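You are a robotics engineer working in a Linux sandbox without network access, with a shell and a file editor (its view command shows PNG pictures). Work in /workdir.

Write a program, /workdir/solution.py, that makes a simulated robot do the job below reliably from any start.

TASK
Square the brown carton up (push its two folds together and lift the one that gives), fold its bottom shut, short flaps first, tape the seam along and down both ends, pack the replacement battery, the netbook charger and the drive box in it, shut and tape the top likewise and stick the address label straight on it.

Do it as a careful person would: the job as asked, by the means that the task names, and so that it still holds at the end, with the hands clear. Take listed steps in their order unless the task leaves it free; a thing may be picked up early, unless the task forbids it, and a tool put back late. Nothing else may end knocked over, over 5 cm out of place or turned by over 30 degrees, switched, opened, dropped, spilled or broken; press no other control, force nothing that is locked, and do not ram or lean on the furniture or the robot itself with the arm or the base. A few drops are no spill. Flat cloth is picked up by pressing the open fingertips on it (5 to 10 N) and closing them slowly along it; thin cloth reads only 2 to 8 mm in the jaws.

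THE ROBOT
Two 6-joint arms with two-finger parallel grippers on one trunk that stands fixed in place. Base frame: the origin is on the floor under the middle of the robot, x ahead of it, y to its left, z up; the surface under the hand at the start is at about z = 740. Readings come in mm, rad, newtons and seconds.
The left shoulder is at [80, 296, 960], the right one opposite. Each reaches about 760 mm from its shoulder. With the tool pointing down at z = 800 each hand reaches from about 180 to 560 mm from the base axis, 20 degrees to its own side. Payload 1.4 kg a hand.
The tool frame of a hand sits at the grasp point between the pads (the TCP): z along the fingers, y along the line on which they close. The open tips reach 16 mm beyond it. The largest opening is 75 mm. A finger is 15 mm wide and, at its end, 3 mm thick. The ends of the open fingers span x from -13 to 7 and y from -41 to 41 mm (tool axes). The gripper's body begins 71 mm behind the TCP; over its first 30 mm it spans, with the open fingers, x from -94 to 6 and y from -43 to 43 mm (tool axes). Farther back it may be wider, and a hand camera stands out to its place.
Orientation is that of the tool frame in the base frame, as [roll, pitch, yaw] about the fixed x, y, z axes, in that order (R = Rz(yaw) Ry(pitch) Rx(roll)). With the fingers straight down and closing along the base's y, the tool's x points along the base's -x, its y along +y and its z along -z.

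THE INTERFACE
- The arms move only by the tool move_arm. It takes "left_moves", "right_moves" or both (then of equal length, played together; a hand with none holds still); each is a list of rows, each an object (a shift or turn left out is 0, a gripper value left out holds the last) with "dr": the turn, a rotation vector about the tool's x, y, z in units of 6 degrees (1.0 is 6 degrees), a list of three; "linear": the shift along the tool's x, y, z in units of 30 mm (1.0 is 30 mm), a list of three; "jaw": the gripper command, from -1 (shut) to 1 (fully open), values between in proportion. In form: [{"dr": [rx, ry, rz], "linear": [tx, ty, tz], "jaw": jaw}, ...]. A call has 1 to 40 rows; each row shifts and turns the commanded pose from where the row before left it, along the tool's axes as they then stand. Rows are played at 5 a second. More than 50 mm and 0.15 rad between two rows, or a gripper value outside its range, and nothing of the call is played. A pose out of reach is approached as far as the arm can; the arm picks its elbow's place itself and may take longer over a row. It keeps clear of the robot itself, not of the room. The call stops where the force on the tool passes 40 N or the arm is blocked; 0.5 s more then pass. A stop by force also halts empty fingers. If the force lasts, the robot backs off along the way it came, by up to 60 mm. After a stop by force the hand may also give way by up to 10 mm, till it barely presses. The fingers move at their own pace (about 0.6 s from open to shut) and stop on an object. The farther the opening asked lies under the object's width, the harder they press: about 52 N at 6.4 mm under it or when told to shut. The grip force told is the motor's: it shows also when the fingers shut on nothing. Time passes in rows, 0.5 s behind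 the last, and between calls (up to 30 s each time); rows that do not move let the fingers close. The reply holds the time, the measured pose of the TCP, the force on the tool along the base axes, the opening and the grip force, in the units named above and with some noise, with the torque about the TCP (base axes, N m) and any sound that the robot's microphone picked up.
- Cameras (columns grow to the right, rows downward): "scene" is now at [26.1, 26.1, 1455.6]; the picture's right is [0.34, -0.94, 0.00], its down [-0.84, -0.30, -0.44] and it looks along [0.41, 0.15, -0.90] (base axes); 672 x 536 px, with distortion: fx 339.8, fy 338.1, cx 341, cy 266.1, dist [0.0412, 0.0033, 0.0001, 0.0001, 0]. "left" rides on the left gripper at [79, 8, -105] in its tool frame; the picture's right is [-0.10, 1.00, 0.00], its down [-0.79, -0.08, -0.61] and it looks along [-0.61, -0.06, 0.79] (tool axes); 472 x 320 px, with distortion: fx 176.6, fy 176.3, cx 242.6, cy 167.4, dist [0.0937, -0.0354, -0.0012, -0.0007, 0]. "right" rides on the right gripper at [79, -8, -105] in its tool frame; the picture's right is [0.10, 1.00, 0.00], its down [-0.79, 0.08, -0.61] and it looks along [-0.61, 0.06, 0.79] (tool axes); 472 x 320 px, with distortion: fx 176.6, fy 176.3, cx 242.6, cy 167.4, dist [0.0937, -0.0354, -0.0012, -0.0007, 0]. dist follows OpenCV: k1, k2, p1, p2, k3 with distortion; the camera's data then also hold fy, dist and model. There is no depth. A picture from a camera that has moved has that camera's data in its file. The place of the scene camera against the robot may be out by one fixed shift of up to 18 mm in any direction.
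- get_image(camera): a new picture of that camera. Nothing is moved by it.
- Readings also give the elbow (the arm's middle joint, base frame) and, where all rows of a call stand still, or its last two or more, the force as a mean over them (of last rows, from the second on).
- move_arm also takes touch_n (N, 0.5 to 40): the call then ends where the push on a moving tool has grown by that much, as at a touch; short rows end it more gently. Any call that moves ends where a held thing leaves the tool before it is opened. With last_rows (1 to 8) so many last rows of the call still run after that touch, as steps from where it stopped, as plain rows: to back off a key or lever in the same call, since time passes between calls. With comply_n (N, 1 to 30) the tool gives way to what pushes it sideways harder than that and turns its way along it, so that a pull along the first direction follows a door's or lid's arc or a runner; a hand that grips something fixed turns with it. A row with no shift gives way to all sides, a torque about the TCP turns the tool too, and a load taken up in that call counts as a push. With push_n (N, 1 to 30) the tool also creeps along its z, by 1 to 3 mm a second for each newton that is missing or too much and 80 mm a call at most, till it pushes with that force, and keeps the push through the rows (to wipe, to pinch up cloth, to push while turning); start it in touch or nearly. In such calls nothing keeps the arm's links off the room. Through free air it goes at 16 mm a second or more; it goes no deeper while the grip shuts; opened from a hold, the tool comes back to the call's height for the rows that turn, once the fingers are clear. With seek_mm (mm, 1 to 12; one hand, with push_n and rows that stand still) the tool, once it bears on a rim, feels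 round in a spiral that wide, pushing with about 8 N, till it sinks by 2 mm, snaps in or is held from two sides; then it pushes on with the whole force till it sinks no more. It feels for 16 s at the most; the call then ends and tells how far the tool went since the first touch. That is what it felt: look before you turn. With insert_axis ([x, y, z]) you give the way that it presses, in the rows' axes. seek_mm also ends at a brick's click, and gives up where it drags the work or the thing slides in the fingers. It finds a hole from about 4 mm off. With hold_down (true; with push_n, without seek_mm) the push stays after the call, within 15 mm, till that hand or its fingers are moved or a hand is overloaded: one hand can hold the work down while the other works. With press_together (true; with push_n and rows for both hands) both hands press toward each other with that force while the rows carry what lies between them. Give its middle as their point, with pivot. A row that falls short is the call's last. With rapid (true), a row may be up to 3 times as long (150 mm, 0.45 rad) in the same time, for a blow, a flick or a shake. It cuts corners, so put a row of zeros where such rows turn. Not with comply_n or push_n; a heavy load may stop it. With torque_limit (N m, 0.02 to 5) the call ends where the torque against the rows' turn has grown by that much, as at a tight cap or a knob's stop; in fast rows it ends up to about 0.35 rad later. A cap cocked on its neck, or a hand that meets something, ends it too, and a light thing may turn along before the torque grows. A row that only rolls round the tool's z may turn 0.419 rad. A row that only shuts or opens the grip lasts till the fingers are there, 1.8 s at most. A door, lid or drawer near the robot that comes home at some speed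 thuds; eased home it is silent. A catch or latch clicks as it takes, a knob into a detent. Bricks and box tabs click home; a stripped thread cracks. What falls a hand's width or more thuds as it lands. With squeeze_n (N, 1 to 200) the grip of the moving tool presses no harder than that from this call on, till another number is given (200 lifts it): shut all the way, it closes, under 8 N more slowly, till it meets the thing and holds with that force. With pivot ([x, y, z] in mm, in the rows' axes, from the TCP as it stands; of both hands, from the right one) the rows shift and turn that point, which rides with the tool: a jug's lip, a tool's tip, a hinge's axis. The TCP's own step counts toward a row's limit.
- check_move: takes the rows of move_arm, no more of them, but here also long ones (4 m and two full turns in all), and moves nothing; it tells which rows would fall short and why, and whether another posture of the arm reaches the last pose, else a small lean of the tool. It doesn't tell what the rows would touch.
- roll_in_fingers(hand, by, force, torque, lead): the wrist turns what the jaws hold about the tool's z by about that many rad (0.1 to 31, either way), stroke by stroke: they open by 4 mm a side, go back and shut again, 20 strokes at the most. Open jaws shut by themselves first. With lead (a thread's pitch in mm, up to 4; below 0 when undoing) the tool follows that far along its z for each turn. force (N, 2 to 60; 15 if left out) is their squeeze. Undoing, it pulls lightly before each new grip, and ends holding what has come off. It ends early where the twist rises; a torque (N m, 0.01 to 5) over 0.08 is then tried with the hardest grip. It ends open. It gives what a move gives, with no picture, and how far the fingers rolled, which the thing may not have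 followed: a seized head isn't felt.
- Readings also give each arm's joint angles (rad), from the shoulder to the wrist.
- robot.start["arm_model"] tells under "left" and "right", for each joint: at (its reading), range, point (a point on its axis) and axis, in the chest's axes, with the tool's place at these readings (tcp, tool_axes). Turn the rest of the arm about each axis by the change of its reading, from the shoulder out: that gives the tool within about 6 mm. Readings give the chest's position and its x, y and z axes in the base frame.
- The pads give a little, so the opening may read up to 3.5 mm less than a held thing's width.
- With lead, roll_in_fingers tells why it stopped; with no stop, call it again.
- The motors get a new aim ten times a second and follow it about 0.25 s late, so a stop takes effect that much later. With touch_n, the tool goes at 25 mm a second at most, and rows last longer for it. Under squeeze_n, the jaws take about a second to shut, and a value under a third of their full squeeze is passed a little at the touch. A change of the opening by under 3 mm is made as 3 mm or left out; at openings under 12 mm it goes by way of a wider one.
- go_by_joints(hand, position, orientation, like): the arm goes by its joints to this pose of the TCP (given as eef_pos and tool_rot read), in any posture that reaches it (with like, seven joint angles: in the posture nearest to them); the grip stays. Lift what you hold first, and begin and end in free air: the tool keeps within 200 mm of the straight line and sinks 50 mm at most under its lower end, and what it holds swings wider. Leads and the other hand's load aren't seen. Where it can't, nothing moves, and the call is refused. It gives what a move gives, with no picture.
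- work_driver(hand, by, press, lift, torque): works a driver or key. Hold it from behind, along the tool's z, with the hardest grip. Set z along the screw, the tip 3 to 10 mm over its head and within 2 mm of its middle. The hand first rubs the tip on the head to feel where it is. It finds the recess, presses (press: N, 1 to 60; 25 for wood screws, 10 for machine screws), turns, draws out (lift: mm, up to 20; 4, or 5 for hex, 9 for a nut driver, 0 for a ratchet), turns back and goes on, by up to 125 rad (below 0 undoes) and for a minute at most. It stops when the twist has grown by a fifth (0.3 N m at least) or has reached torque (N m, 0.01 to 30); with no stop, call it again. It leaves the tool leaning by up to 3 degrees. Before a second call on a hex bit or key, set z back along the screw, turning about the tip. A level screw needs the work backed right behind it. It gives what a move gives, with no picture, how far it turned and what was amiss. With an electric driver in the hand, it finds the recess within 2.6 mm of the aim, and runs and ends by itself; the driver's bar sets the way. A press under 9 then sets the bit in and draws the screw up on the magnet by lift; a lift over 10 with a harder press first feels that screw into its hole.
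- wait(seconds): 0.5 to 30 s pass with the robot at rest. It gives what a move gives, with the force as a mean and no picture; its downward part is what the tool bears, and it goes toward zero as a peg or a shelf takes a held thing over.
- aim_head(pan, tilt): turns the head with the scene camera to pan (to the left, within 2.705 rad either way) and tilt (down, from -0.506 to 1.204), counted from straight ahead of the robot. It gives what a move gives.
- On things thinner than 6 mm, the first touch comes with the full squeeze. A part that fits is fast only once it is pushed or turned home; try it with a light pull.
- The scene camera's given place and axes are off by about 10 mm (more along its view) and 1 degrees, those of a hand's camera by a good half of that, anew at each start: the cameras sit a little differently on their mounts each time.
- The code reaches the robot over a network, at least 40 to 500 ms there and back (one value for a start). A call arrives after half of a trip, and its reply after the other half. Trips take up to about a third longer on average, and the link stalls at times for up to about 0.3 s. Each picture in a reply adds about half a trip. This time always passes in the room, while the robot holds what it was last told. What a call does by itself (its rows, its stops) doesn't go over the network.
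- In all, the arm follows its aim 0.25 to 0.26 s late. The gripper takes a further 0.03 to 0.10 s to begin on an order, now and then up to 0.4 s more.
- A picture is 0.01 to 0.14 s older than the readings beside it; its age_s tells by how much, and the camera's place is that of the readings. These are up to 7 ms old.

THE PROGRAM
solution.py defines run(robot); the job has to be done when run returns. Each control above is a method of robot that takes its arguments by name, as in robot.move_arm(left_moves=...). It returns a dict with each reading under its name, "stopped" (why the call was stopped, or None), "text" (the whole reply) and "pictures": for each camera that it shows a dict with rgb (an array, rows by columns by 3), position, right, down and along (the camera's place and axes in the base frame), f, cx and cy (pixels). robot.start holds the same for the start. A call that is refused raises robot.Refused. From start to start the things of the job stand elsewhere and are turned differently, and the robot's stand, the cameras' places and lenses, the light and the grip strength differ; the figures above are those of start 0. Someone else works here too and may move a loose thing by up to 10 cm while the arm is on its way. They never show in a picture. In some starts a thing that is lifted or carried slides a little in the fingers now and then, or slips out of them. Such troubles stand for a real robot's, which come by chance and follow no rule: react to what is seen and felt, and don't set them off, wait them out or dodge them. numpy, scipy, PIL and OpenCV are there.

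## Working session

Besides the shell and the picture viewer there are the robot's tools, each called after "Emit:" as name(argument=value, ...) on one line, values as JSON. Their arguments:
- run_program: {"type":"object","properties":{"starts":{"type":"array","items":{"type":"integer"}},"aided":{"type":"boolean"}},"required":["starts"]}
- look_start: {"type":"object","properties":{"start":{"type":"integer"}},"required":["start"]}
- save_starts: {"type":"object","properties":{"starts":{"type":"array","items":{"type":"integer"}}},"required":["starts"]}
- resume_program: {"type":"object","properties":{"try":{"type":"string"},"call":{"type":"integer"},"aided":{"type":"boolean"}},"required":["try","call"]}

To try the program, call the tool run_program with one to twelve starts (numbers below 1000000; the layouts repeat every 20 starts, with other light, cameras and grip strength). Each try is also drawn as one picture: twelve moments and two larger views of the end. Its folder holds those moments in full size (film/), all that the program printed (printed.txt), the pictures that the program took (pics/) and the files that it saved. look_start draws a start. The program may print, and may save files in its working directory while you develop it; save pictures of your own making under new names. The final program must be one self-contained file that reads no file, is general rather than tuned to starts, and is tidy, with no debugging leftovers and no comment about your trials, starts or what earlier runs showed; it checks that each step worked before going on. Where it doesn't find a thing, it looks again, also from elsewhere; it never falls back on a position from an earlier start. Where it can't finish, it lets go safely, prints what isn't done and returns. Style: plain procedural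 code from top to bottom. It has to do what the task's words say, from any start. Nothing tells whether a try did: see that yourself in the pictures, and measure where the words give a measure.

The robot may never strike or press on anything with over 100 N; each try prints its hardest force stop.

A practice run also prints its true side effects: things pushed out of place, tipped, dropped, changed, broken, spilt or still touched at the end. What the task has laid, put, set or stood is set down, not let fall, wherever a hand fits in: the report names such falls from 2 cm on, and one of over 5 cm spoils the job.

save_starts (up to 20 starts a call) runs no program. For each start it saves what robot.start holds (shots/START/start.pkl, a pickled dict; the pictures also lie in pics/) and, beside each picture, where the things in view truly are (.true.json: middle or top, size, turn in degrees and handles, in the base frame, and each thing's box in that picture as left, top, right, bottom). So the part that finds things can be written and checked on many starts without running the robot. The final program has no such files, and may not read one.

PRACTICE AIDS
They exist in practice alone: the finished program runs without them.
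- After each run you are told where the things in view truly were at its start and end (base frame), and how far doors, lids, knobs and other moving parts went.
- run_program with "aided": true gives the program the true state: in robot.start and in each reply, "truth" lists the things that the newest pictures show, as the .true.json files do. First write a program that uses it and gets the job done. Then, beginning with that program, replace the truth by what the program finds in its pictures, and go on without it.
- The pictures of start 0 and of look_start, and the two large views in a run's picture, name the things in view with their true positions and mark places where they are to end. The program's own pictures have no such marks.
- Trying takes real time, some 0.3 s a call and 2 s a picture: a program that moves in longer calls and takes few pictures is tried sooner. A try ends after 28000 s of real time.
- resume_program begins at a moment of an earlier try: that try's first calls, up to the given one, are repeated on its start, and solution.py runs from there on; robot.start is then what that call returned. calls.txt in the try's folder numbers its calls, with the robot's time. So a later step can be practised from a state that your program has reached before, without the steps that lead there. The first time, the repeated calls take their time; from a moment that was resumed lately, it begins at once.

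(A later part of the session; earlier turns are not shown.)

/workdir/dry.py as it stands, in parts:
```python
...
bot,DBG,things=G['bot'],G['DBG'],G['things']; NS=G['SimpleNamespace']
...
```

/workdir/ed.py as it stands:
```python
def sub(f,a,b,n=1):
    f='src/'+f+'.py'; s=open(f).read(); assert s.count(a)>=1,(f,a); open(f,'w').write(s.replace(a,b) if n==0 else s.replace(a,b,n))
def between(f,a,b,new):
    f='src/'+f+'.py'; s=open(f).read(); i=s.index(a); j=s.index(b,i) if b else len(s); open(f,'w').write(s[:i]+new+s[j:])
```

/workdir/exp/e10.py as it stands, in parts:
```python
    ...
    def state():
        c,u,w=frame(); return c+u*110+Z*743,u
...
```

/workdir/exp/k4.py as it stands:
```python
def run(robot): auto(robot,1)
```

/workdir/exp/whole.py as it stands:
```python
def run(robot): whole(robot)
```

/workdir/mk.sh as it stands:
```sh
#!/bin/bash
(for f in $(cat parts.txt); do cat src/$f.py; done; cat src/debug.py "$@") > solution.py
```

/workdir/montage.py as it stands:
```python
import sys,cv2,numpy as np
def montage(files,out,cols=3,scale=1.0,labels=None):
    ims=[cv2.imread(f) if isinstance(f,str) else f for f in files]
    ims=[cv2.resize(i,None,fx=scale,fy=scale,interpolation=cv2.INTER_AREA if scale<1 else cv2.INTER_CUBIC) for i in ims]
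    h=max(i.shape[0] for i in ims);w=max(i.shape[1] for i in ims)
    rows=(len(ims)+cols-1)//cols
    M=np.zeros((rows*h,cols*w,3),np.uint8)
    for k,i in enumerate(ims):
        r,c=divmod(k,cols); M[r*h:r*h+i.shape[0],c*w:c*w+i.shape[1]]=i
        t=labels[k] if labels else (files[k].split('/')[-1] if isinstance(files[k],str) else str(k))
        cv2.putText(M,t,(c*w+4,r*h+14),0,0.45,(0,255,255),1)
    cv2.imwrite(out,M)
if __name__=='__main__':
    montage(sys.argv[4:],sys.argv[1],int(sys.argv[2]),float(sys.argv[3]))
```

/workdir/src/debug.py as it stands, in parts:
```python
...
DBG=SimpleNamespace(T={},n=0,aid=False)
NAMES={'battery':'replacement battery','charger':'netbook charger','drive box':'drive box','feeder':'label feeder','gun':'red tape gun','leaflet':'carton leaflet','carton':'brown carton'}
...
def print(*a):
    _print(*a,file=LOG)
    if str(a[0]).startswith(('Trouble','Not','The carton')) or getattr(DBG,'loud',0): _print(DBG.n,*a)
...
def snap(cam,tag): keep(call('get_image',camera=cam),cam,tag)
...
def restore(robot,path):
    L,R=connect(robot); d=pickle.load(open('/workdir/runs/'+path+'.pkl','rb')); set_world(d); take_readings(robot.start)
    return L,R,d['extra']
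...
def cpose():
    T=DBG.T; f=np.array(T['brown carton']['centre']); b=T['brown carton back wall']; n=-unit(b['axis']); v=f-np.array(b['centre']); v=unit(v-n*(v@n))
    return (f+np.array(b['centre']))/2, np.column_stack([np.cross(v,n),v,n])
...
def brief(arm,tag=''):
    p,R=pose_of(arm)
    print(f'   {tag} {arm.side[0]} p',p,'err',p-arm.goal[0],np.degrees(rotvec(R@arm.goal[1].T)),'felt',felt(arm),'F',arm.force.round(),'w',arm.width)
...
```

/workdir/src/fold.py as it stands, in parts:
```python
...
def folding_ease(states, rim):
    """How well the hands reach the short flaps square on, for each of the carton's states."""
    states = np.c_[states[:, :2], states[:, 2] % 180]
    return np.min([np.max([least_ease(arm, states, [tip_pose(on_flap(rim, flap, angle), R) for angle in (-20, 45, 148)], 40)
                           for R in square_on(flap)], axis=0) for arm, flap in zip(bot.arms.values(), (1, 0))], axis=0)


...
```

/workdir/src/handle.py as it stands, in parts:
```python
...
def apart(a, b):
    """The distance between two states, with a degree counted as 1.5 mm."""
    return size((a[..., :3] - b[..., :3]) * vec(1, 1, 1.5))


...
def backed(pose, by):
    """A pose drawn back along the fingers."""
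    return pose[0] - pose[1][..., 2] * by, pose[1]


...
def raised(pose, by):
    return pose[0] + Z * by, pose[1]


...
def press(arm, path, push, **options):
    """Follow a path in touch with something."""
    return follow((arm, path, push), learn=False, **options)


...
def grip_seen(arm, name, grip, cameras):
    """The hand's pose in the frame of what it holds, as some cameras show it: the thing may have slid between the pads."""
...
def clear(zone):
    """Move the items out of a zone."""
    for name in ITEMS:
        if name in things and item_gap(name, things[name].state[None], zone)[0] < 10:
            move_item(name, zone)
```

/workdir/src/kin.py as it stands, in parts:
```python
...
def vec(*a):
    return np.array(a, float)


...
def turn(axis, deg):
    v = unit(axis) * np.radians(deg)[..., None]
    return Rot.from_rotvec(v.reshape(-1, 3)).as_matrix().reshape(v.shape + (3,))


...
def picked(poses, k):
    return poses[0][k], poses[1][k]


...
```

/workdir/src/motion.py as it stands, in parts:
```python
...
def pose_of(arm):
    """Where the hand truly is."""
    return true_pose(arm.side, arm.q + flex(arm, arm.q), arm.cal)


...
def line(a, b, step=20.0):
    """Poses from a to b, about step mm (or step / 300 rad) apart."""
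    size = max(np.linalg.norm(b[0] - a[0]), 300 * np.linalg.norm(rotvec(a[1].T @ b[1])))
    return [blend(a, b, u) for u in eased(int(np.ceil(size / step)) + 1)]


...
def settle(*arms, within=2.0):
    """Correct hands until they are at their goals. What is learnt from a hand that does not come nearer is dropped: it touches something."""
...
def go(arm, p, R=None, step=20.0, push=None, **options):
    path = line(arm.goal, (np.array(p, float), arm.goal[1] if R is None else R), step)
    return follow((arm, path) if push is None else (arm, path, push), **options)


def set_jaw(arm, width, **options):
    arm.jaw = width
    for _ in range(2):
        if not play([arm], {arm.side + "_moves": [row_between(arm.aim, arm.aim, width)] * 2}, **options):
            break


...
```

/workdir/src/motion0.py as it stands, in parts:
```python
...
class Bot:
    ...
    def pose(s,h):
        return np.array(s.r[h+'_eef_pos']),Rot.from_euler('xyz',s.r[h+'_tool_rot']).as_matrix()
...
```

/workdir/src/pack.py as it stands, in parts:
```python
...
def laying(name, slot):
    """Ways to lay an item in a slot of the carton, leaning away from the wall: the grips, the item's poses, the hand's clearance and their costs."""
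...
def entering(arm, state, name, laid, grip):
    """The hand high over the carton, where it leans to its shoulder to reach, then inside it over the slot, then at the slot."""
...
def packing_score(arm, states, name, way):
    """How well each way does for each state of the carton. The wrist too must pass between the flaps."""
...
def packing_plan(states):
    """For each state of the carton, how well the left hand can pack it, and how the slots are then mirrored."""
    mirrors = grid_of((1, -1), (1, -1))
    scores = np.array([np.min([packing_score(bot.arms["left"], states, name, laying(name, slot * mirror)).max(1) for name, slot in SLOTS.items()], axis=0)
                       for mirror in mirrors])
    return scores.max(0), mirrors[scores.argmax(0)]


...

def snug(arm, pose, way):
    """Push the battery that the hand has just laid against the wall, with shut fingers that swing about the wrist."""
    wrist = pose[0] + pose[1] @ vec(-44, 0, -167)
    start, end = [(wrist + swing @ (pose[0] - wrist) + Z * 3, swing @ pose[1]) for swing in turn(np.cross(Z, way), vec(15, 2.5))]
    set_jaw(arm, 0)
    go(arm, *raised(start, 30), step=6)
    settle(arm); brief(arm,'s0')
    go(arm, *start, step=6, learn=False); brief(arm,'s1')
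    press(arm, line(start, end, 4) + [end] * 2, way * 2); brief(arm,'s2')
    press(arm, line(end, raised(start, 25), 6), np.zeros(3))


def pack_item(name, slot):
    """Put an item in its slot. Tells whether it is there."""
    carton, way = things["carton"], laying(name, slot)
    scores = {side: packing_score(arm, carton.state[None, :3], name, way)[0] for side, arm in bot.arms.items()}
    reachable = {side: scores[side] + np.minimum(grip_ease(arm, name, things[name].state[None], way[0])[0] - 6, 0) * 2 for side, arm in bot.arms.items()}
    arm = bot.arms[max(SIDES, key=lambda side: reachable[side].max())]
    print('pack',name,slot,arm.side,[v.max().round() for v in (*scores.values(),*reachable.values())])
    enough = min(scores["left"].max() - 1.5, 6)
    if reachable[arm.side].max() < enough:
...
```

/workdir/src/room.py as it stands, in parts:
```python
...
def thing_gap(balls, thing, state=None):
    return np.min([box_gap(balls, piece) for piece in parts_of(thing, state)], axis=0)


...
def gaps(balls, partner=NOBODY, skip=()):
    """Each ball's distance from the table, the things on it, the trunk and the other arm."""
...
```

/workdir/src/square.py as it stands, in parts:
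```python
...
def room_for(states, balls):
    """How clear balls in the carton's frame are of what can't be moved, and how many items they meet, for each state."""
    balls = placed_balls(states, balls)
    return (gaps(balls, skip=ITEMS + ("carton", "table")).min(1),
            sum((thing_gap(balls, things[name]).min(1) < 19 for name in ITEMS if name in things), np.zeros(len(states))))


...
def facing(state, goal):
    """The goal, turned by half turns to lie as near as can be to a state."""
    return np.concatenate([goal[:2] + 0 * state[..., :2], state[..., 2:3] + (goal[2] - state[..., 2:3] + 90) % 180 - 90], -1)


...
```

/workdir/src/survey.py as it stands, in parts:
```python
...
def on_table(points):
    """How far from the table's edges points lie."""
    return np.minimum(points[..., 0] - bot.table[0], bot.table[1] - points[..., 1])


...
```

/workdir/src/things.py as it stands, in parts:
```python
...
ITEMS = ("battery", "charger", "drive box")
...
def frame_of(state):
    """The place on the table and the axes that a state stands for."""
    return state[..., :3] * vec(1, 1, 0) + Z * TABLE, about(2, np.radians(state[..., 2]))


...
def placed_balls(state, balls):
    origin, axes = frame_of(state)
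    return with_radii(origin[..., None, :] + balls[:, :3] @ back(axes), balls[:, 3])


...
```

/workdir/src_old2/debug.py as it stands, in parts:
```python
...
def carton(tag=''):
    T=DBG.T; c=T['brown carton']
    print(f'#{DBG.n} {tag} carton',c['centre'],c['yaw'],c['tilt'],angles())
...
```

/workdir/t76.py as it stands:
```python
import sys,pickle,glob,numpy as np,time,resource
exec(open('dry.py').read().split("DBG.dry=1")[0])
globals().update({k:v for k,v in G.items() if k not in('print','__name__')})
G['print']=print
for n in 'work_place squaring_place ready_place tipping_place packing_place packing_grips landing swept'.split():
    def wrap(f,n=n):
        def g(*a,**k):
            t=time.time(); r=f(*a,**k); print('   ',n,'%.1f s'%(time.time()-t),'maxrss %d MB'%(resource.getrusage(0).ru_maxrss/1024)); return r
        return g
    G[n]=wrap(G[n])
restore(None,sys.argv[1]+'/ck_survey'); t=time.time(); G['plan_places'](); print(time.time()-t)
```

```bash
cd /workdir && export OMP_NUM_THREADS=1 OPENBLAS_NUM_THREADS=1 && cat > tmp/e.py <<'E'
from ed import *
between('square','    balls = placed_balls(states, balls)\n    return (gaps','def squaring_space','''    clear, in_way = [], []
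    for batch in np.array_split(states, 1 + len(states) * len(balls) // 100000):
        there = placed_balls(batch, balls)
        clear.append(gaps(there, skip=ITEMS + ("carton", "table")).min(1))
        in_way.append(sum((thing_gap(there, things[name]).min(1) < 19 for name in ITEMS if name in things), np.zeros(len(batch))))
    return np.concatenate(clear), np.concatenate(in_way)


''')
between('pack','    clear, in_way = room_for(states, footprint)\n','def packing_grips','''    clear, in_way = room_for(states, footprint)
    ease = np.min([folding_ease(states, 94), clear - 15, on_table(placed_balls(states, footprint)).min(1)], axis=0).clip(None, 15)
    cost = 3 * in_way + apart(states, facing(states, bot.work)) / 40
    score = np.full(len(states), -np.inf)
    for batch in np.array_split(np.argsort(cost - ease), 30):
        if score.max() < (ease - cost)[batch[0]]:
            packing = [3 * packing_plan(states[batch] + shift)[0] for shift in (vec(0, 5, -3), vec(5, -5, 3))]
            score[batch] = np.min(packing + [ease[batch]], axis=0) - cost[batch]
    return states[score.argmax()]


''')
E
PYTHONPATH=. python tmp/e.py && ./mk.sh exp/whole.py && python t76.py 095_start58; cat dry.py; awk '/===== 10/,/===== 11/' runs/095_start68/log.txt | cut -c1-200
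```

```text
work 12 [425.  80. 165.] [-51.   20.    8.5] 134.1359510706548 15.320559467620292
    work_place 30.0 s maxrss 235 MB
    squaring_place 1.6 s maxrss 235 MB
ready [ 486.  -530.1   18. ] [ 486.  -530.1   38. ] 27.9563479690255 [54.6 58.  47.6 37.2]
    ready_place 0.2 s maxrss 235 MB
tipping [405. 120. 175.] score 9 way 0 tools 28
    tipping_place 7.6 s maxrss 235 MB
    packing_place 1.6 s maxrss 235 MB
    packing_grips 0.2 s maxrss 235 MB
    landing 1.9 s maxrss 235 MB
    landing 1.0 s maxrss 235 MB
    swept 0.0 s maxrss 235 MB
    swept 0.0 s maxrss 235 MB
    swept 0.0 s maxrss 235 MB
    swept 0.0 s maxrss 235 MB
44.21713876724243
"""dry-run solution.py without the simulator: arms go exactly to their goals, every look confirms the belief. usage: dry.py [layout]"""
import sys,pickle,glob,numpy as np,time
G={'__name__':'x'}; exec(open('solution.py').read(),G)
bot,DBG,things=G['bot'],G['DBG'],G['things']; NS=G['SimpleNamespace']
def mk(side): return NS(side=side,bias=np.zeros(6),drive=np.zeros(6),cal=np.zeros(15),load=None,held=None,holds=(),push=np.zeros(3),point=G['TIP'],jaw=75.,width=75.,q=G['PARKED'].copy(),force=np.zeros(3))
def call(name,**a): DBG.n+=1; bot.reply={'stopped':None,'heard':'rip'}; return bot.reply
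def follow(*moves,**k):
    DBG.n+=1; n=max(len(m[1]) for m in moves); wm,wg,wa,wt=99,99,99,99; bot.heard='rip'
    for i in range(n):
        for arm,path,*push in moves:
            if push: arm.push=np.array(push[0],float)
            arm.goal=path[min(i,len(path)-1)]; arm.q,m=G['joints_for'](arm,*arm.goal); wm=min(wm,np.degrees(m)); arm.aim=arm.goal; arm.width=max(arm.jaw,3)
        B=[G['body'](a,a.q) for a in bot.arms.values()]
        wa=min(wa,G['ball_gap'](*B).min()); wg=min(wg,*[G['trunk_gap'](a,a.q) for a in bot.arms.values()])
        wt=min([wt]+[G['thing_gap'](np.vstack(B),things[t]).min() for t in ('leaflet','feeder') if t in things])
    if wm<-4 or wg<3 or wa<22 or wt<3:
        f=sys._getframe(1); names=[]
        while f and len(names)<3: names.append(f.f_code.co_name); f=f.f_back
        print(f'   !! {DBG.n} {names} {[m[0].side[0] for m in moves]} margin {wm:.0f} trunk {wg:.0f} arms {wa:.0f} fixed {wt:.0f}',np.degrees(moves[0][0].q).round() if wm<2 else '')
def set_jaw(arm,w,**k): arm.jaw=w; arm.width=max(w,sys._getframe(1).f_locals.get('widths',[0 if sys._getframe(1).f_code.co_name=='take_label' else 3])[0])
def restore(robot,path):
    d=pickle.load(open('/workdir/runs/'+path+'.pkl','rb')); bot.arms={s:mk(s) for s in G['SIDES']}; G['set_world'](d)
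    return bot.arms['left'],bot.arms['right'],d['extra']
def connect(robot):
    bot.arms={s:mk(s) for s in G['SIDES']}
    for a in bot.arms.values(): a.goal=a.aim=G['pose_of'](a)
    return bot.arms['left'],bot.arms['right']
def survey():
    exec(open('layouts.py').read(),G); G['glob']=glob; assert G['layout'](int(sys.argv[1]))
nop=lambda *a,**k:None
G.update(felt=lambda a:a.push+1e-3,call=call,follow=follow,restore=restore,set_jaw=set_jaw,connect=connect,survey=survey,look=nop,refit=lambda *a:0.7,grip_seen=lambda a,n,g,c:g,
  **{n:nop for n in 'snap checkpoint brief cshow settle tshow flapshow heldshow errs views lshow nearest laidshow'.split()})
if 'DRY' in G: G['DRY'](G)
DBG.dry=1; G['print']=print; bot.robot=NS(Refused=KeyboardInterrupt,start={}); bot.reply={}; t=time.time(); G['run'](bot.robot); print('dry end, calls',DBG.n,'cpu %.0f'%(time.time()-t))
===== 10 pack it t 1304.0
   fit leaflet scene 0.64 [721.2 173.4 -89.3]
   fit charger scene 0.45 [573.8 257.8  86.3]
   fit charger scene 0.45 0.45 0.45 [575.5 257.8  88.7]
pack battery [-0. 32.] left [np.float64(7.0), np.float64(-59.0), np.float64(7.0), np.float64(-454.0)]
   fit battery left 0.05 0.64 [392.1 312.8   3.6]
pack battery [-0. 32.] left [np.float64(7.0), np.float64(-59.0), np.float64(7.0), np.float64(-405.0)]
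   fit battery left 0.56 0.76 [357.1 308.6   3.9]
pack battery [-0. 32.] left [np.float64(7.0), np.float64(-59.0), np.float64(7.0), np.float64(-376.0)]
   at l p [344.7 306.5 761.3] err [-1.1 -0.7  0.1] [-0.1  0.3 -0. ] felt [0.1 0.1 0. ] F [-0.  0.  3.] w 64.6
take battery left 45.8
   in hand battery ('left',) [0.6] [ 0.2 -0.1  2.4  0.1 -4.6 -0.3]
    l p [418.   59.4 777. ] err [ 2.1 -0.4  3.3] [-0.2 -0.9  0. ] felt [-0.3 -0.5 -1.2] F [-2. -0.  4.] w 45.8
     near b19/p2:1 b10/p6:2 b9/p7:2 b10/p7:4
   s0 l p [377.2  70.9 798.9] err [ 0.9 -1.  -0.2] [-0.2 -0.1 -0.4] felt [0. 0. 0.] F [ 1. -0. -3.] w 0.0
   s1 l p [375.3  71.2 782.6] err [-1.  -0.7 13.5] [-0.1 -0.1  0.2] felt [ 0.6 -3.3 -7.5] F [-2.  3. 13.] w 0.0
   s2 l p [422.2  58.9 783.8] err [12.8 -2.9 10.8] [-1.3 -3.   0.3] felt [ 1.3 -1.6 -3.2] F [ 5. -3. -0.] w 0.0
#659 out c [388.  74. 787.] 73.0 n [  0   0 100] lw:87
   true in carton [ 23.6 -14.4  16. ] -154.87415491787954 0
pack charger [-58. -13.] left [np.float64(9.0), np.float64(9.0), np.float64(9.0), np.float64(-367.0)]
   at l p [571.7 262.7 766.8] err [ 2.1 -0.2  2. ] [-0.1 -0.3 -0.1] felt [ 0.2 -0.1 -0.6] F [0. 1. 1.] w 59.2
take charger left 39.7
   in hand charger ('left',) [0.9] [-0.8  0.3  1.3  0.1 -1.1  0. ]
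    l p [401.  133.4 788.8] err [ 3.3 -1.4 15.1] [-0.2 -0.5 -0.2] felt [ 1.9  1.1 -7.7] F [-2.  1.  7.] w 39.7
     near b14/p0:6 b4/p4:8 b15/p0:9 b19/p2:10
    l p [398.4 137.9 788.7] err [ 3.3 -1.9 15.1] [-0.3 -0.7 -0.4] felt [ 1.7  1.3 -7.7] F [-2. -1.  6.] w 39.7
     near b14/p0:3 b4/p4:4 b15/p0:6 b4/p5:6
    l p [396.8 142.6 788.6] err [ 4.3 -2.2 15. ] [-0.3 -0.7 -0.4] felt [ 1.8  1.3 -7.8] F [-2.  0.  6.] w 39.7
     near b14/p0:-1 b4/p4:1 b15/p0:1 b4/p5:3
  [693] left hand out of reach, approached as far as the arm can: row 1 (row 1: the arm can't take that pose from this posture; short by 0.0 mm and 0.052 rad)
#699 out c [384.  86. 787.] 73.0 n [  0   0 100] lw:87
   true in carton [-61.5   9.1  21. ] -321.6581391716675 0
pack drive box [ 50. -18.] left [np.float64(6.0), np.float64(-97.0), np.float64(-17.0), np.float64(-385.0)]
move drive box 11 left [266. 382. 200.] [317. 358. 230.] 15.0 ()
   fit drive box left 0.45 0.45 0.45 [265.8 382.6 200.2]
   at l p [267.6 384.6 763.2] err [-0.1  1.3  1.8] [ 0.1 -0.  -0.3] felt [-0.3 -0.4 -1.4] F [ 0. -0.  2.] w 74.9
take drive box left 55.4
   in hand drive box ('left',) [0.9] [ 1.9  0.3  0.7 -0.1 -1.2 -0. ]
   fit drive box left 0.55 0.55 0.55 [317.7 360.8 230.9]
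#722  drive box true [317.0, 356.0, 751.0] 50.0 0 mine [317.7 360.8 230.9]
pack drive box [ 50. -18.] left [np.float64(6.0), np.float64(-97.0), np.float64(6.0), np.float64(-342.0)]
   at l p [318.6 356.8 762.5] err [ 0.1 -0.2  0.8] [ 0.3 -0.2  0. ] felt [ 0.3 -0.  -1.3] F [-3. -1.  2.] w 74.9
take drive box left 55.0
   in hand drive box ('left',) [0.7] [-4.1  0.1 -1.1  0.1  0.3 -0.2]
    l p [366.2  44.  793.1] err [ 3.6 -2.1 14.7] [-0.6 -0.9 -0.1] felt [-0.4 -1.6 -6.7] F [-2.  2.  6.] w 55.0
     near b14/p2:5 b15/p2:9 b10/p4:11 b19/p0:12
    l p [361.9  39.7 793. ] err [ 4.3 -3.9 14.6] [-0.9 -1.2  0. ] felt [-0.5 -1.3 -6.4] F [ 3. -1.  4.] w 55.0
     near b14/p2:0 b15/p2:4 b10/p4:8 b9/p4:12
    l p [355.1  39.  793. ] err [ 2.6 -2.  14.6] [-0.6 -0.8 -0.2] felt [-0.3 -1.7 -6.8] F [1. 0. 4.] w 55.0
     near b14/p2:-1 b15/p2:1 b10/p4:3 b9/p4:7
#760 out c [377.  82. 787.] 68.0 n [  0   0 100] lw:87
   true in carton [ 62.9 -46.9  32. ] -354.3079594680943 20
#761 done c [377.  82. 787.] 68.0 n [  0   0 100] lw:87
== checkpoint 11 call 761
===== 11 fold the top's short flaps t 1613.1
```

```bash
cd /workdir && sed -n '630,662p' runs/095_start68/calls.txt | cut -c1-170; ls runs/095_start68/v6[2-6]*.png; python montage.py tmp/m.png 3 1 runs/095_start68/v6[2-5]*left.png runs/095_start68/laid_bat.png
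```

```text
630 1341.9 s move_arm
631 1343.8 s move_arm
632 1345.7 s move_arm
633 1347.6 s move_arm
634 1348.7 s wait
635 1348.9 s get_image
636 1351.5 s move_arm
637 1356.2 s move_arm
638 1358.2 s move_arm
639 1360.0 s move_arm
640 1362.9 s move_arm
641 1364.8 s move_arm
642 1366.6 s move_arm
643 1368.5 s move_arm
644 1370.5 s move_arm
645 1373.0 s move_arm
646 1374.8 s move_arm
647 1376.3 s move_arm
648 1378.0 s move_arm
649 1380.5 s move_arm
650 1381.8 s move_arm
651 1384.5 s move_arm
652 1388.3 s move_arm
653 1389.6 s move_arm
654 1391.7 s move_arm
655 1396.6 s move_arm
656 1399.9 s move_arm
657 1403.0 s move_arm
658 1406.2 s move_arm
659 1406.4 s get_image
660 1413.4 s move_arm
661 1416.2 s move_arm
662 1417.5 s move_arm
runs/095_start68/v622_left.png
runs/095_start68/v628_scene.png
runs/095_start68/v635_left.png
runs/095_start68/v665_left.png
```

View /workdir/tmp/m.png

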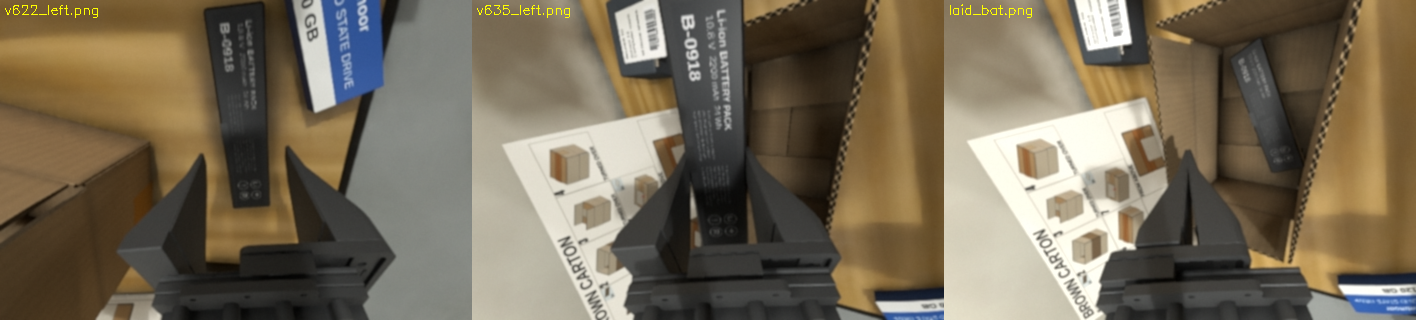

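```bash
cd /workdir && cat > exp/b68.py <<'E'
def run(robot):
    DBG.loud=1; restore(robot,'095_start68/v635_left'); DBG.aid=True
    arm=bot.arms['left']; name='battery'; carton=things['carton']; slot=vec(0,32); way=laying(name,slot); grip=arm.held.grip
    ks=[k for k in range(len(way[2])) if np.allclose(way[0][0][k],grip[0]) and np.allclose(way[0][1][k],grip[1])]
    sc=packing_score(arm, carton.state[None, :3], name, way)[0]; k=max(ks,key=lambda k:sc[k]); laid=picked(way[1],k); print(ks,grip,laid,carton.state)
    def show(tag):
        snap('left',tag); t=DBG.T[NAMES[name]]; o,F=frame_of(carton.state); p,R=pose_of(arm)
        print(tag,'bat',(t['centre']-o)@F,round(t['yaw']-carton.state[2]),t.get('tilt'),'hand',(p-o)@F,'w',arm.width,'carton',cpose()[0].round(),DBG.T['brown carton']['yaw'])
    grip = grip_seen(arm, name, grip, (arm.side,))
    above, inside, end = entering(arm, carton.state[:3], name, laid, grip)
    go(arm, *above, step=8); go(arm, *inside, step=9); settle(arm); show('a')
    axes = frame_of(carton.state)[1]
    go(arm, *raised(end, 26), step=6); settle(arm); show('b')
    go(arm, *raised(end, 2), step=6, learn=False); brief(arm); show('c')
    go(arm, *raised(end, 2), step=6, learn=False)
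    arm.load = None
    press(arm, [raised(end, 1), end, end], np.zeros(3)); show('d')
    arm.held, arm.holds = None, ()
    set_jaw(arm, 56); show('e')
    go(arm, *backed(end, 34), step=5, learn=False); show('f')
    settle(arm, within=4); show('g')
    snug(arm, end, axes[:, 1]); show('h')
E
./mk.sh exp/b68.py
```

```text
(no output)
```

Emit:
resume_program(try="095_start68", call=635, aided=true)

```text
start 68: the program crashed; ended at 1349 s after 0 calls; force stops 0; side effects: ship battery is still touched; picture: runs/096_start68/film.png
truly, at the start (base frame, mm): replacement battery middle [404.0, 261.0, 749.0], turned 4.0 degrees; brown carton inside top [277.0, -1.0, 813.0], turned -113.0 degrees; netbook charger middle [545.0, 170.0, 754.0], turned 39.0 degrees; drive box middle [316.0, 173.0, 751.0], turned -10.0 degrees; address label middle [574.0, -155.0, 815.0], turned -109.0 degrees; brown carton back wall middle [258.0, -145.0, 751.0], turned to 178.0 degrees (shut 90.0, open 0.0); brown carton back bottom flap middle [183.0, -113.0, 751.0], turned to 0.0 degrees (shut 90.0, open 0.0); brown carton front bottom flap middle [239.0, 15.0, 742.0], turned to 0.0 degrees (shut 90.0, open 0.0); brown carton left wall middle [329.0, 20.0, 748.0], turned to 2.0 degrees (shut 90.0, open 0.0); brown carton left bottom flap middle [258.0, 51.0, 748.0], turned to 0.0 degrees (shut 90.0, open 0.0); brown carton back top flap middle [332.0, -178.0, 751.0], turned to 0.0 degrees (shut 90.0, open 0.0); brown carton front top flap middle [388.0, -49.0, 742.0], turned to 0.0 degrees (shut 90.0, open 0.0); brown carton left top flap middle [400.0, -11.0, 748.0], turned to 0.0 degrees (shut 90.0, open 0.0); label feeder middle [599.0, -163.0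, 777.0], turned -109.0 degrees; red tape gun middle [395.0, -389.0, 769.0], turned 19.0 degrees; carton leaflet middle [709.0, 170.0, 873.0], turned -90.0 degrees
truly, at the end (base frame, mm): brown carton middle [320.0, 97.0, 787.0], turned 73.0 degrees; replacement battery middle [395.0, 59.0, 948.0], turned 72.0 degrees; brown carton inside top [388.0, 75.0, 748.0], turned 73.0 degrees; drive box middle [266.0, 379.0, 751.0], turned 20.0 degrees; address label middle [574.0, -155.0, 815.0], turned -109.0 degrees; brown carton back top flap middle [459.0, 60.0, 869.0], turned to -1.0 degrees (shut 90.0, open 0.0); brown carton front top flap middle [320.0, 96.0, 869.0], turned to 1.1 degrees (shut 90.0, open 0.0); brown carton left top flap middle [356.0, -28.0, 865.0], turned to 1.2 degrees (shut 90.0, open 0.0); brown carton right top flap middle [422.0, 185.0, 865.0], turned to 0.1 degrees (shut 90.0, open 0.0); brown carton back wall middle [459.0, 60.0, 787.0], turned to 92.7 degrees (shut 90.0, open 0.0); brown carton left wall middle [356.0, -28.0, 787.0], turned to 87.3 degrees (shut 90.0, open 0.0); brown carton right wall middle [422.0, 185.0, 787.0], turned to 87.3 degrees (shut 90.0, open 0.0); brown carton back bottom flap middle [424.0, 71.0, 742.0], turned to 90.2 degrees (shut 90.0, open 0.0); brown carton front bottom flap middle [354.0, 86.0, 742.0], turned to 90.2 degrees (shut 90.0, open 0.0); brown carton left bottom flap middle [365.0, 6.0, 746.0], turned to 89.9 degrees (shut 90.0, open 0.0); brown carton right bottom flap middle [413.0, 151.0, 746.0], turned to 89.9 degrees (shut 90.0, open 0.0)
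truly, parts that move: brown carton back wall turns from 90 (shut) to 0 (open) degrees: 178 at the start, 45 to 178 on the way, 92.7 at the end; brown carton back bottom flap turns from 90 (shut) to 0 (open) degrees: 0 at the start, -11.7 to 90.3 on the way, 90.2 at the end; brown carton front bottom flap turns from 90 (shut) to 0 (open) degrees: 0 at the start, -1.4 to 90.4 on the way, 90.2 at the end; brown carton left wall turns from 90 (shut) to 0 (open) degrees: 2 at the start, 2 to 135 on the way, 87.3 at the end; brown carton left bottom flap turns from 90 (shut) to 0 (open) degrees: 0 at the start, -1.2 to 149.3 on the way, 89.9 at the end; brown carton back top flap turns from 90 (shut) to 0 (open) degrees: 0 at the start, -1.9 to 2.5 on the way, -1 at the end; brown carton front top flap turns from 90 (shut) to 0 (open) degrees: 0 at the start, -0.3 to 5.9 on the way, 1.1 at the end; brown carton left top flap turns from 90 (shut) to 0 (open) degrees: 0 at the start, 0 to 4.6 on the way, 1.2 at the end
Traceback (most recent call last):
  File "solution.py", line 2850, in run
    DBG.loud=1; restore(robot,'095_start68/v635_left'); DBG.aid=True
                ~~~~~~~^^^^^^^^^^^^^^^^^^^^^^^^^^^^^^^
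  File "solution.py", line 2801, in restore
    return L,R,d['extra']
               ~^^^^^^^^^
KeyError: 'extra'
```

```bash
cd /workdir && sed -i "s/return L,R,d\['extra'\]/return L,R,d.get('extra')/" src/debug.py && ./mk.sh exp/b68.py && grep -c "d.get('extra')" solution.py
```

```text
1
```

Emit:
resume_program(try="095_start68", call=635, aided=true)

```text
start 68: the program ran to its end; ended at 1395 s after 27 calls; force stops 0; side effects: none; picture: runs/097_start68/film.png
truly, at the start (base frame, mm): replacement battery middle [404.0, 261.0, 749.0], turned 4.0 degrees; brown carton inside top [277.0, -1.0, 813.0], turned -113.0 degrees; netbook charger middle [545.0, 170.0, 754.0], turned 39.0 degrees; drive box middle [316.0, 173.0, 751.0], turned -10.0 degrees; address label middle [574.0, -155.0, 815.0], turned -109.0 degrees; brown carton back wall middle [258.0, -145.0, 751.0], turned to 178.0 degrees (shut 90.0, open 0.0); brown carton back bottom flap middle [183.0, -113.0, 751.0], turned to 0.0 degrees (shut 90.0, open 0.0); brown carton front bottom flap middle [239.0, 15.0, 742.0], turned to 0.0 degrees (shut 90.0, open 0.0); brown carton left wall middle [329.0, 20.0, 748.0], turned to 2.0 degrees (shut 90.0, open 0.0); brown carton left bottom flap middle [258.0, 51.0, 748.0], turned to 0.0 degrees (shut 90.0, open 0.0); brown carton back top flap middle [332.0, -178.0, 751.0], turned to 0.0 degrees (shut 90.0, open 0.0); brown carton front top flap middle [388.0, -49.0, 742.0], turned to 0.0 degrees (shut 90.0, open 0.0); brown carton left top flap middle [400.0, -11.0, 748.0], turned to 0.0 degrees (shut 90.0, open 0.0); label feeder middle [599.0, -163.0, 777.0], turned -109.0 degrees; red tape gun middle [395.0, -389.0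, 769.0], turned 19.0 degrees; carton leaflet middle [709.0, 170.0, 873.0], turned -90.0 degrees
truly, at the end (base frame, mm): brown carton middle [327.0, 92.0, 787.0], turned 70.0 degrees; replacement battery middle [436.0, 43.0, 756.0], turned 70.0 degrees; brown carton inside top [394.0, 67.0, 748.0], turned 70.0 degrees; netbook charger middle [565.0, 257.0, 754.0], turned 84.0 degrees; drive box middle [266.0, 379.0, 751.0], turned 20.0 degrees; address label middle [574.0, -155.0, 815.0], turned -109.0 degrees; brown carton front bottom flap middle [360.0, 80.0, 742.0], turned to 90.1 degrees (shut 90.0, open 0.0); brown carton back bottom flap middle [431.0, 61.0, 742.0], turned to 90.1 degrees (shut 90.0, open 0.0); brown carton left bottom flap middle [368.0, -1.0, 746.0], turned to 89.8 degrees (shut 90.0, open 0.0); brown carton front top flap middle [327.0, 91.0, 869.0], turned to 0.4 degrees (shut 90.0, open 0.0); brown carton right bottom flap middle [423.0, 142.0, 746.0], turned to 89.8 degrees (shut 90.0, open 0.0); brown carton back wall middle [464.0, 49.0, 787.0], turned to 92.7 degrees (shut 90.0, open 0.0); brown carton left wall middle [358.0, -35.0, 787.0], turned to 87.3 degrees (shut 90.0, open 0.0); brown carton right wall middle [433.0, 176.0, 787.0], turned to 87.3 degrees (shut 90.0, open 0.0); brown carton back top flap middle [465.0, 49.0, 869.0], turned to -1.2 degrees (shut 90.0, open 0.0); brown carton left top flap middle [358.0, -36.0, 865.0], turned to -1.5 degrees (shut 90.0, open 0.0)
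truly, parts that move: brown carton back wall turns from 90 (shut) to 0 (open) degrees: 178 at the start, 92.7 to 178 on the way, 92.7 at the end; brown carton back bottom flap turns from 90 (shut) to 0 (open) degrees: 0 at the start, 0 to 90.2 on the way, 90.1 at the end; brown carton front bottom flap turns from 90 (shut) to 0 (open) degrees: 0 at the start, 0 to 90.2 on the way, 90.1 at the end; brown carton left wall turns from 90 (shut) to 0 (open) degrees: 2 at the start, 2 to 87.3 on the way, 87.3 at the end; brown carton left bottom flap turns from 90 (shut) to 0 (open) degrees: 0 at the start, 0 to 89.9 on the way, 89.8 at the end; brown carton back top flap turns from 90 (shut) to 0 (open) degrees: 0 at the start, -1.2 to 0 on the way, -1.2 at the end; brown carton front top flap turns from 90 (shut) to 0 (open) degrees: 0 at the start, 0 to 1.1 on the way, 0.4 at the end; brown carton left top flap turns from 90 (shut) to 0 (open) degrees: 0 at the start, -1.5 to 1.2 on the way, -1.5 at the end
635 [16, 17] (array([-12.3,   0. ,  21.2]), array([[-1. ,  0. , -0.2],
       [ 0. ,  1. ,  0. ],
       [ 0.2,  0. , -1. ]])) (array([ 0. , 32. , 13.3]), array([[-1. , -0. ,  0. ],
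       [ 0. , -1. , -0.3],
       [ 0. , -0.3,  1. ]])) [393.7  80.3 252.9  94.    0.1  -0.   -0.   -2.4  -3.6]
637    in hand battery ('left',) [0.6] [ 0.2 -0.1  2.6  0.1 -4.8 -0.3]
641 a bat [19.8 14.7 76. ] -182 17 hand [13.  17.8 91. ] w 45.8 carton [388.  71. 787.] 72.0
643 b bat [21.3 23.6 42. ] -182 18 hand [13.3 26.5 57. ] w 45.8 carton [388.  71. 787.] 72.0
644     l p [422.6  55.1 780.4] err [ 6.7 -4.6  7.1] [-1.  -1.6  0.2] felt [-0.4 -0.1 -1.6] F [-2.  1.  0.] w 45.8
645 c bat [23.7 32.7 25. ] -180 17 hand [15.5 35.  40.4] w 45.8 carton [388.  71. 787.] 72.0
648 d bat [21.8 32.1 22. ] -180 16 hand [13.8 34.  36.9] w 45.8 carton [388.  71. 787.] 72.0
650 e bat [21.7 28.9 16. ] -178 0 hand [12.4 29.2 28.2] w 55.7 carton [388.  71. 787.] 72.0
652 f bat [21.7 15.3 16. ] -172 0 hand [ 7.4  8.3 56.1] w 55.7 carton [386.  72. 787.] 72.0
655 g bat [21.7 15.3 16. ] -172 0 hand [ 8.7 18.6 62.6] w 55.7 carton [386.  72. 787.] 72.0
658    s0 l p [376.9  70.8 799.3] err [ 0.6 -1.2  0.5] [-0.  -0.3 -0.3] felt [0. 0. 0.] F [-3.  3.  1.] w 0.0
659    s1 l p [380.8  71.  770.8] err [ 4.4 -0.9  2. ] [-0.7 -1.   0.2] felt [-0.6  0.3 -0.4] F [-1. -0.  4.] w 0.0
660    s2 l p [416.9  59.  775. ] err [ 7.4 -2.8  2.2] [-0.6 -1.8 -0.2] felt [0.7 0.3 0.9] F [ 4. -2. -2.] w 0.0
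662 h bat [23.2 51.4 16. ] -183 0 hand [ 13.1 -14.   53.1] w 0.0 carton [396.  70. 787.] 70.0
```

```bash
cd /workdir && cat > tmp/e.py <<'E'
from ed import *
between('pack','def snug(','def pack_item','''def snug(arm, pose, way):
    """Push the battery that the hand has just laid against the wall, with shut fingers that swing about the wrist.

    If they come down on it, they start from farther off."""
    wrist = pose[0] + pose[1] @ vec(-44, 0, -167)
    *starts, end = [(wrist + swing @ (pose[0] - wrist) + Z * 3, swing @ pose[1]) for swing in turn(np.cross(Z, way), vec(15, 21, 2.5))]
    set_jaw(arm, 0)
    for start in starts:
        go(arm, *raised(arm.goal, 30 * (start is starts[1])), step=6, learn=False)
        go(arm, *raised(start, 30), step=6)
        settle(arm); brief(arm,'s0')
        go(arm, *start, step=6, learn=False); brief(arm,'s1')
        if pose_of(arm)[0][2] < start[0][2] + 8:
            break
    press(arm, line(start, end, 4) + [end] * 2, way * 2); brief(arm,'s2')
    press(arm, line(end, raised(starts[0], 25), 6), np.zeros(3))


''')
sub('pack','''    go(arm, *backed(end, 34), step=5, learn=False)
    settle(arm, within=4)
    if name == "battery":
        snug(arm, end, axes[:, 1] * np.sign(slot[1]))
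''','''    to_wall = axes[:, 1] * np.sign(slot[1])
    go(arm, end[0] + Z * 32 + to_wall * 2, step=5, learn=False); brief(arm,'up')
    settle(arm, within=4)
    if name == "battery":
        snug(arm, end, to_wall)
''')
sub('pack','''        go(arm, *raised(arm.goal, 30 * (start is starts[1])), step=6, learn=False)
        go(arm, *raised(start, 30), step=6)''','''        if start is not starts[0]:
            go(arm, *raised(arm.goal, 30), step=6, learn=False)
        go(arm, *raised(start, 30), step=6)''')
E
PYTHONPATH=. python tmp/e.py && ./mk.sh exp/k4.py
```

```text
(no output)
```

Emit:
resume_program(try="095_start70", call=433, aided=true)

```text
start 70: the program ran to its end; ended at 1046 s after 105 calls; force stops 0; side effects: none; picture: runs/098_start70/film.png
truly, at the start (base frame, mm): brown carton middle [390.0, 67.0, 742.0], turned -78.0 degrees; replacement battery middle [450.0, 335.0, 749.0], turned -80.0 degrees; brown carton inside top [352.0, 58.0, 813.0], turned -78.0 degrees; netbook charger middle [314.0, 295.0, 754.0], turned 126.0 degrees; drive box middle [581.0, 272.0, 751.0], turned -164.0 degrees; address label middle [601.0, -11.0, 815.0], turned -78.0 degrees; brown carton back bottom flap middle [341.0, -87.0, 751.0], turned to 0.0 degrees (shut 90.0, open 0.0); brown carton front bottom flap middle [311.0, 49.0, 742.0], turned to 0.0 degrees (shut 90.0, open 0.0); brown carton back wall middle [420.0, -70.0, 751.0], turned to 178.0 degrees (shut 90.0, open 0.0); brown carton left bottom flap middle [306.0, 89.0, 748.0], turned to 0.0 degrees (shut 90.0, open 0.0); brown carton left wall middle [382.0, 106.0, 748.0], turned to 2.0 degrees (shut 90.0, open 0.0); brown carton left top flap middle [457.0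, 123.0, 748.0], turned to 0.0 degrees (shut 90.0, open 0.0); brown carton back top flap middle [500.0, -52.0, 751.0], turned to 0.0 degrees (shut 90.0, open 0.0); brown carton front top flap middle [470.0, 84.0, 742.0], turned to 0.0 degrees (shut 90.0, open 0.0); label feeder middle [626.0, -5.0, 777.0], turned -78.0 degrees; red tape gun middle [541.0, -311.0, 769.0], turned -10.0 degrees
truly, at the end (base frame, mm): brown carton middle [409.0, 47.0, 856.0], turned -3.0 degrees; replacement battery middle [477.0, 400.0, 749.0], turned -35.0 degrees; brown carton inside top [413.0, 119.0, 896.0], turned -3.0 degrees; netbook charger middle [279.0, 401.0, 754.0], turned 141.0 degrees; drive box middle [581.0, 272.0, 751.0], turned -164.0 degrees; address label middle [601.0, -11.0, 815.0], turned -78.0 degrees; folded blue t-shirt middle [413.0, -630.0, 771.0], turned -89.0 degrees; folded grey t-shirt middle [405.0, -638.0, 750.0], turned -91.0 degrees
truly, parts that move: brown carton back bottom flap turns from 90 (shut) to 0 (open) degrees: 0 at the start, -15.4 to 90.4 on the way, 90.3 at the end; brown carton front bottom flap turns from 90 (shut) to 0 (open) degrees: 0 at the start, -0.1 to 90.4 on the way, 90.3 at the end; brown carton back wall turns from 90 (shut) to 0 (open) degrees: 178 at the start, 45 to 178 on the way, 90.6 at the end; brown carton left bottom flap turns from 90 (shut) to 0 (open) degrees: 0 at the start, -2 to 149.1 on the way, 90 at the end; brown carton left wall turns from 90 (shut) to 0 (open) degrees: 2 at the start, 2 to 135 on the way, 89.4 at the end; brown carton left top flap turns from 90 (shut) to 0 (open) degrees: 0 at the start, 0 to 3.5 on the way, 1.2 at the end; brown carton back top flap turns from 90 (shut) to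 0 (open) degrees: 0 at the start, -0.1 to 2.3 on the way, 0.5 at the end; brown carton front top flap turns from 90 (shut) to 0 (open) degrees: 0 at the start, -0.3 to 3.2 on the way, 1.4 at the end
538 The carton is done
```

```bash
cd /workdir && grep -v "heard\|^   fit" runs/098_start70/log.txt | cut -c1-170; grep -n go_by runs/098_start70/calls.txt | tail
```

```text
resuming 095_start70/ck_7 0.0007635124046161401
===== 7 tape the bottom t 810.6
   at r p [ 558.7 -352.8  772.9] err [2.2 0.  3.9] [-0.1 -0.5  0.1] felt [ 0.2  0.3 -0.9] F [ 1. -1.  2.] w 49.8
take gun right 21.8
  [448] STOP stopped in row 20 (right hand): the arm was blocked; the commanded pose is now the measured one
   benign [array([-5., -0., -7.])]
    l p [319.3 129.5 924.6] err [ 1.3 -1.7  6.7] [-0.4 -0.7 -0.8] felt [  3.6  -0.8 -20. ] F [-1. -2. 22.] w 30.1
29.999999999999993 [ 88.   -0.  177.9]
#458 held c [413. 122. 856.] -5.0 n [   0    0 -100] lw:89
   in hand gun ('right', 'left', 'scene') [0.7 0.  0.9] [-0.7 -0.2 -2.5 -0.5 -0.6 -0.2]
      centre [ 571.   110.1 1095.9] true [579.0, 119.0, 1097.0] z [-11.2 -99.3  -3.2] roller [565.6 115.6 946.4] {'yaw': 3.0, 'tilt': 93, 'foot_top_z': [931.0, 1263.0], '
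    r p [ 539.2  103.  1042.6] err [ 0.4 -2.8 -8.3] [-0.7  1.1 -0. ] felt [ 0. -0.  0.] F [ 0.  0. -4.] w 21.8
    r p [ 538.1  105.  1049.4] err [-0.7 -0.7 -1.6] [-0.4  0.   0.2] felt [ 0.  0. -0.] F [-0. -1. -4.] w 21.8
   (-134, -36) [ 2. -2.  0.] [-0.  1. -0.]
   (-126, -36) [ 4.  1. -3.] [1. 0. 0.]
   (-125, -36) [-1. -3.  1.] [6. 1. 0.]
   (-125, -26) [-0.  1.  4.] [ 6. -1.  0.]
   (-125, -13) [ 1. -2.  4.] [ 5. -0.  0.]
   (-126, -11) [-6. -5.  9.] [-0.  0. -0.]
   (-126, 18) [ 3.  6. -9.] [-0. -0. -0.]
   (-102, 19) [ 1. -0. -2.] [-0.  0. -0.]
   (-97, 13) [-1.  1. -2.] [-0.  0. -1.]
   (-95, 12) [ 4. -3.  2.] [ 0.  0. -6.]
   (-85, 12) [ 2. -0.  2.] [  0.  -0. -12.]
   (-55, 12) [-2.  1.  3.] [  0.  -1. -12.]
   (-20, 12) [-0. -0.  4.] [  0.  -1. -12.]
   (20, 12) [-3.  0.  5.] [  0.  -1. -12.]
    l p [492.8 172.8 922.8] err [ 1.  -2.5  5.7] [-0.6 -0.7  0.1] felt [ -3.8   0.3 -13.4] F [ 4. -1. 13.] w 0.0
34.999999999999986 [-80.3 -61.9 177.1]
   (60, 12) [-2.  2.  4.] [ -0.  -2. -12.]
   (85, 12) [-2.  0.  4.] [  0.  -1. -11.]
   (98, 12) [ 2. -0.  3.] [ 0. -1. -7.]
   (100, 13) [ 3.  2. -0.] [-1. -1. -2.]
  [497] STOP stopped in row 9 (right hand): the arm was blocked; the commanded pose is now the measured one
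   benign [array([-4., -1., -6.])]
   (112, 17) [  6.   5. -10.] [-1. -1.  0.]
  [500] STOP stopped in row 10 (right hand): the arm was blocked; the commanded pose is now the measured one
   benign [array([ -3.,  -2., -11.])]
   (130, 12) [  2.   6. -10.] [-1. -1.  0.]
   (129, -14) [-3. -7. 12.] [-1. -1. -1.]
   (125, -17) [-0. -3.  4.] [-2. -1. -1.]
   (125, -19) [-2. -2.  3.] [-7. -1. -1.]
   (125, -32) [-1.  2. -3.] [-7. -1. -1.]
   (125, -44) [-1.  2. -4.] [-7.  0. -1.]
  [508] STOP stopped in row 7 (right hand): the arm was blocked; the commanded pose is now the measured one
   benign [array([ -0.,  -4., -12.])]
   (126, -42) [ -3.  11. -10.] [-1. -1.  1.]
  [511] STOP stopped in row 11 (right hand): the arm was blocked; the commanded pose is now the measured one
   benign [array([-2., -2., -9.])]
   (127, -40) [ 1.  1. -2.] [-1. -0.  1.]
  [514] STOP stopped in row 12 (right hand): the arm was blocked; the commanded pose is now the measured one
   benign [array([-4., -2., -4.])]
   (135, -40) [5. 0. 5.] [-1. -4. -2.]
  [517] STOP stopped in row 12 (right hand): the arm was blocked; the commanded pose is now the measured one
   benign [array([-3., -3., -9.])]
   (160, -35) [ 1.  2. -3.] [-1. -2. -0.]
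rips [ 2. 11.  3.]
   in hand gun ('right',) [0.8] [ 1.1 -0.4  4.  -0.3  3.6 -0.6]
#534  gun true [560.0, -303.0, 769.0] 80.0 0 mine [ 547.2 -311.6   79.7]
#538 done c [414. 119. 856.] -3.0 n [   0    0 -100] lw:89
== checkpoint 8 call 538
The carton is done
501:501 962.1 s go_by_joints
502:502 962.9 s go_by_joints
509:509 978.1 s go_by_joints
510:510 978.9 s go_by_joints
512:512 983.0 s go_by_joints
513:513 983.8 s go_by_joints
515:515 988.0 s go_by_joints
516:516 988.8 s go_by_joints
518:518 993.1 s go_by_joints
519:519 993.9 s go_by_joints
```

```bash
cd /workdir && ./mk.sh exp/whole.py && cat exp/whole.py
```

```text
def run(robot): whole(robot)
```

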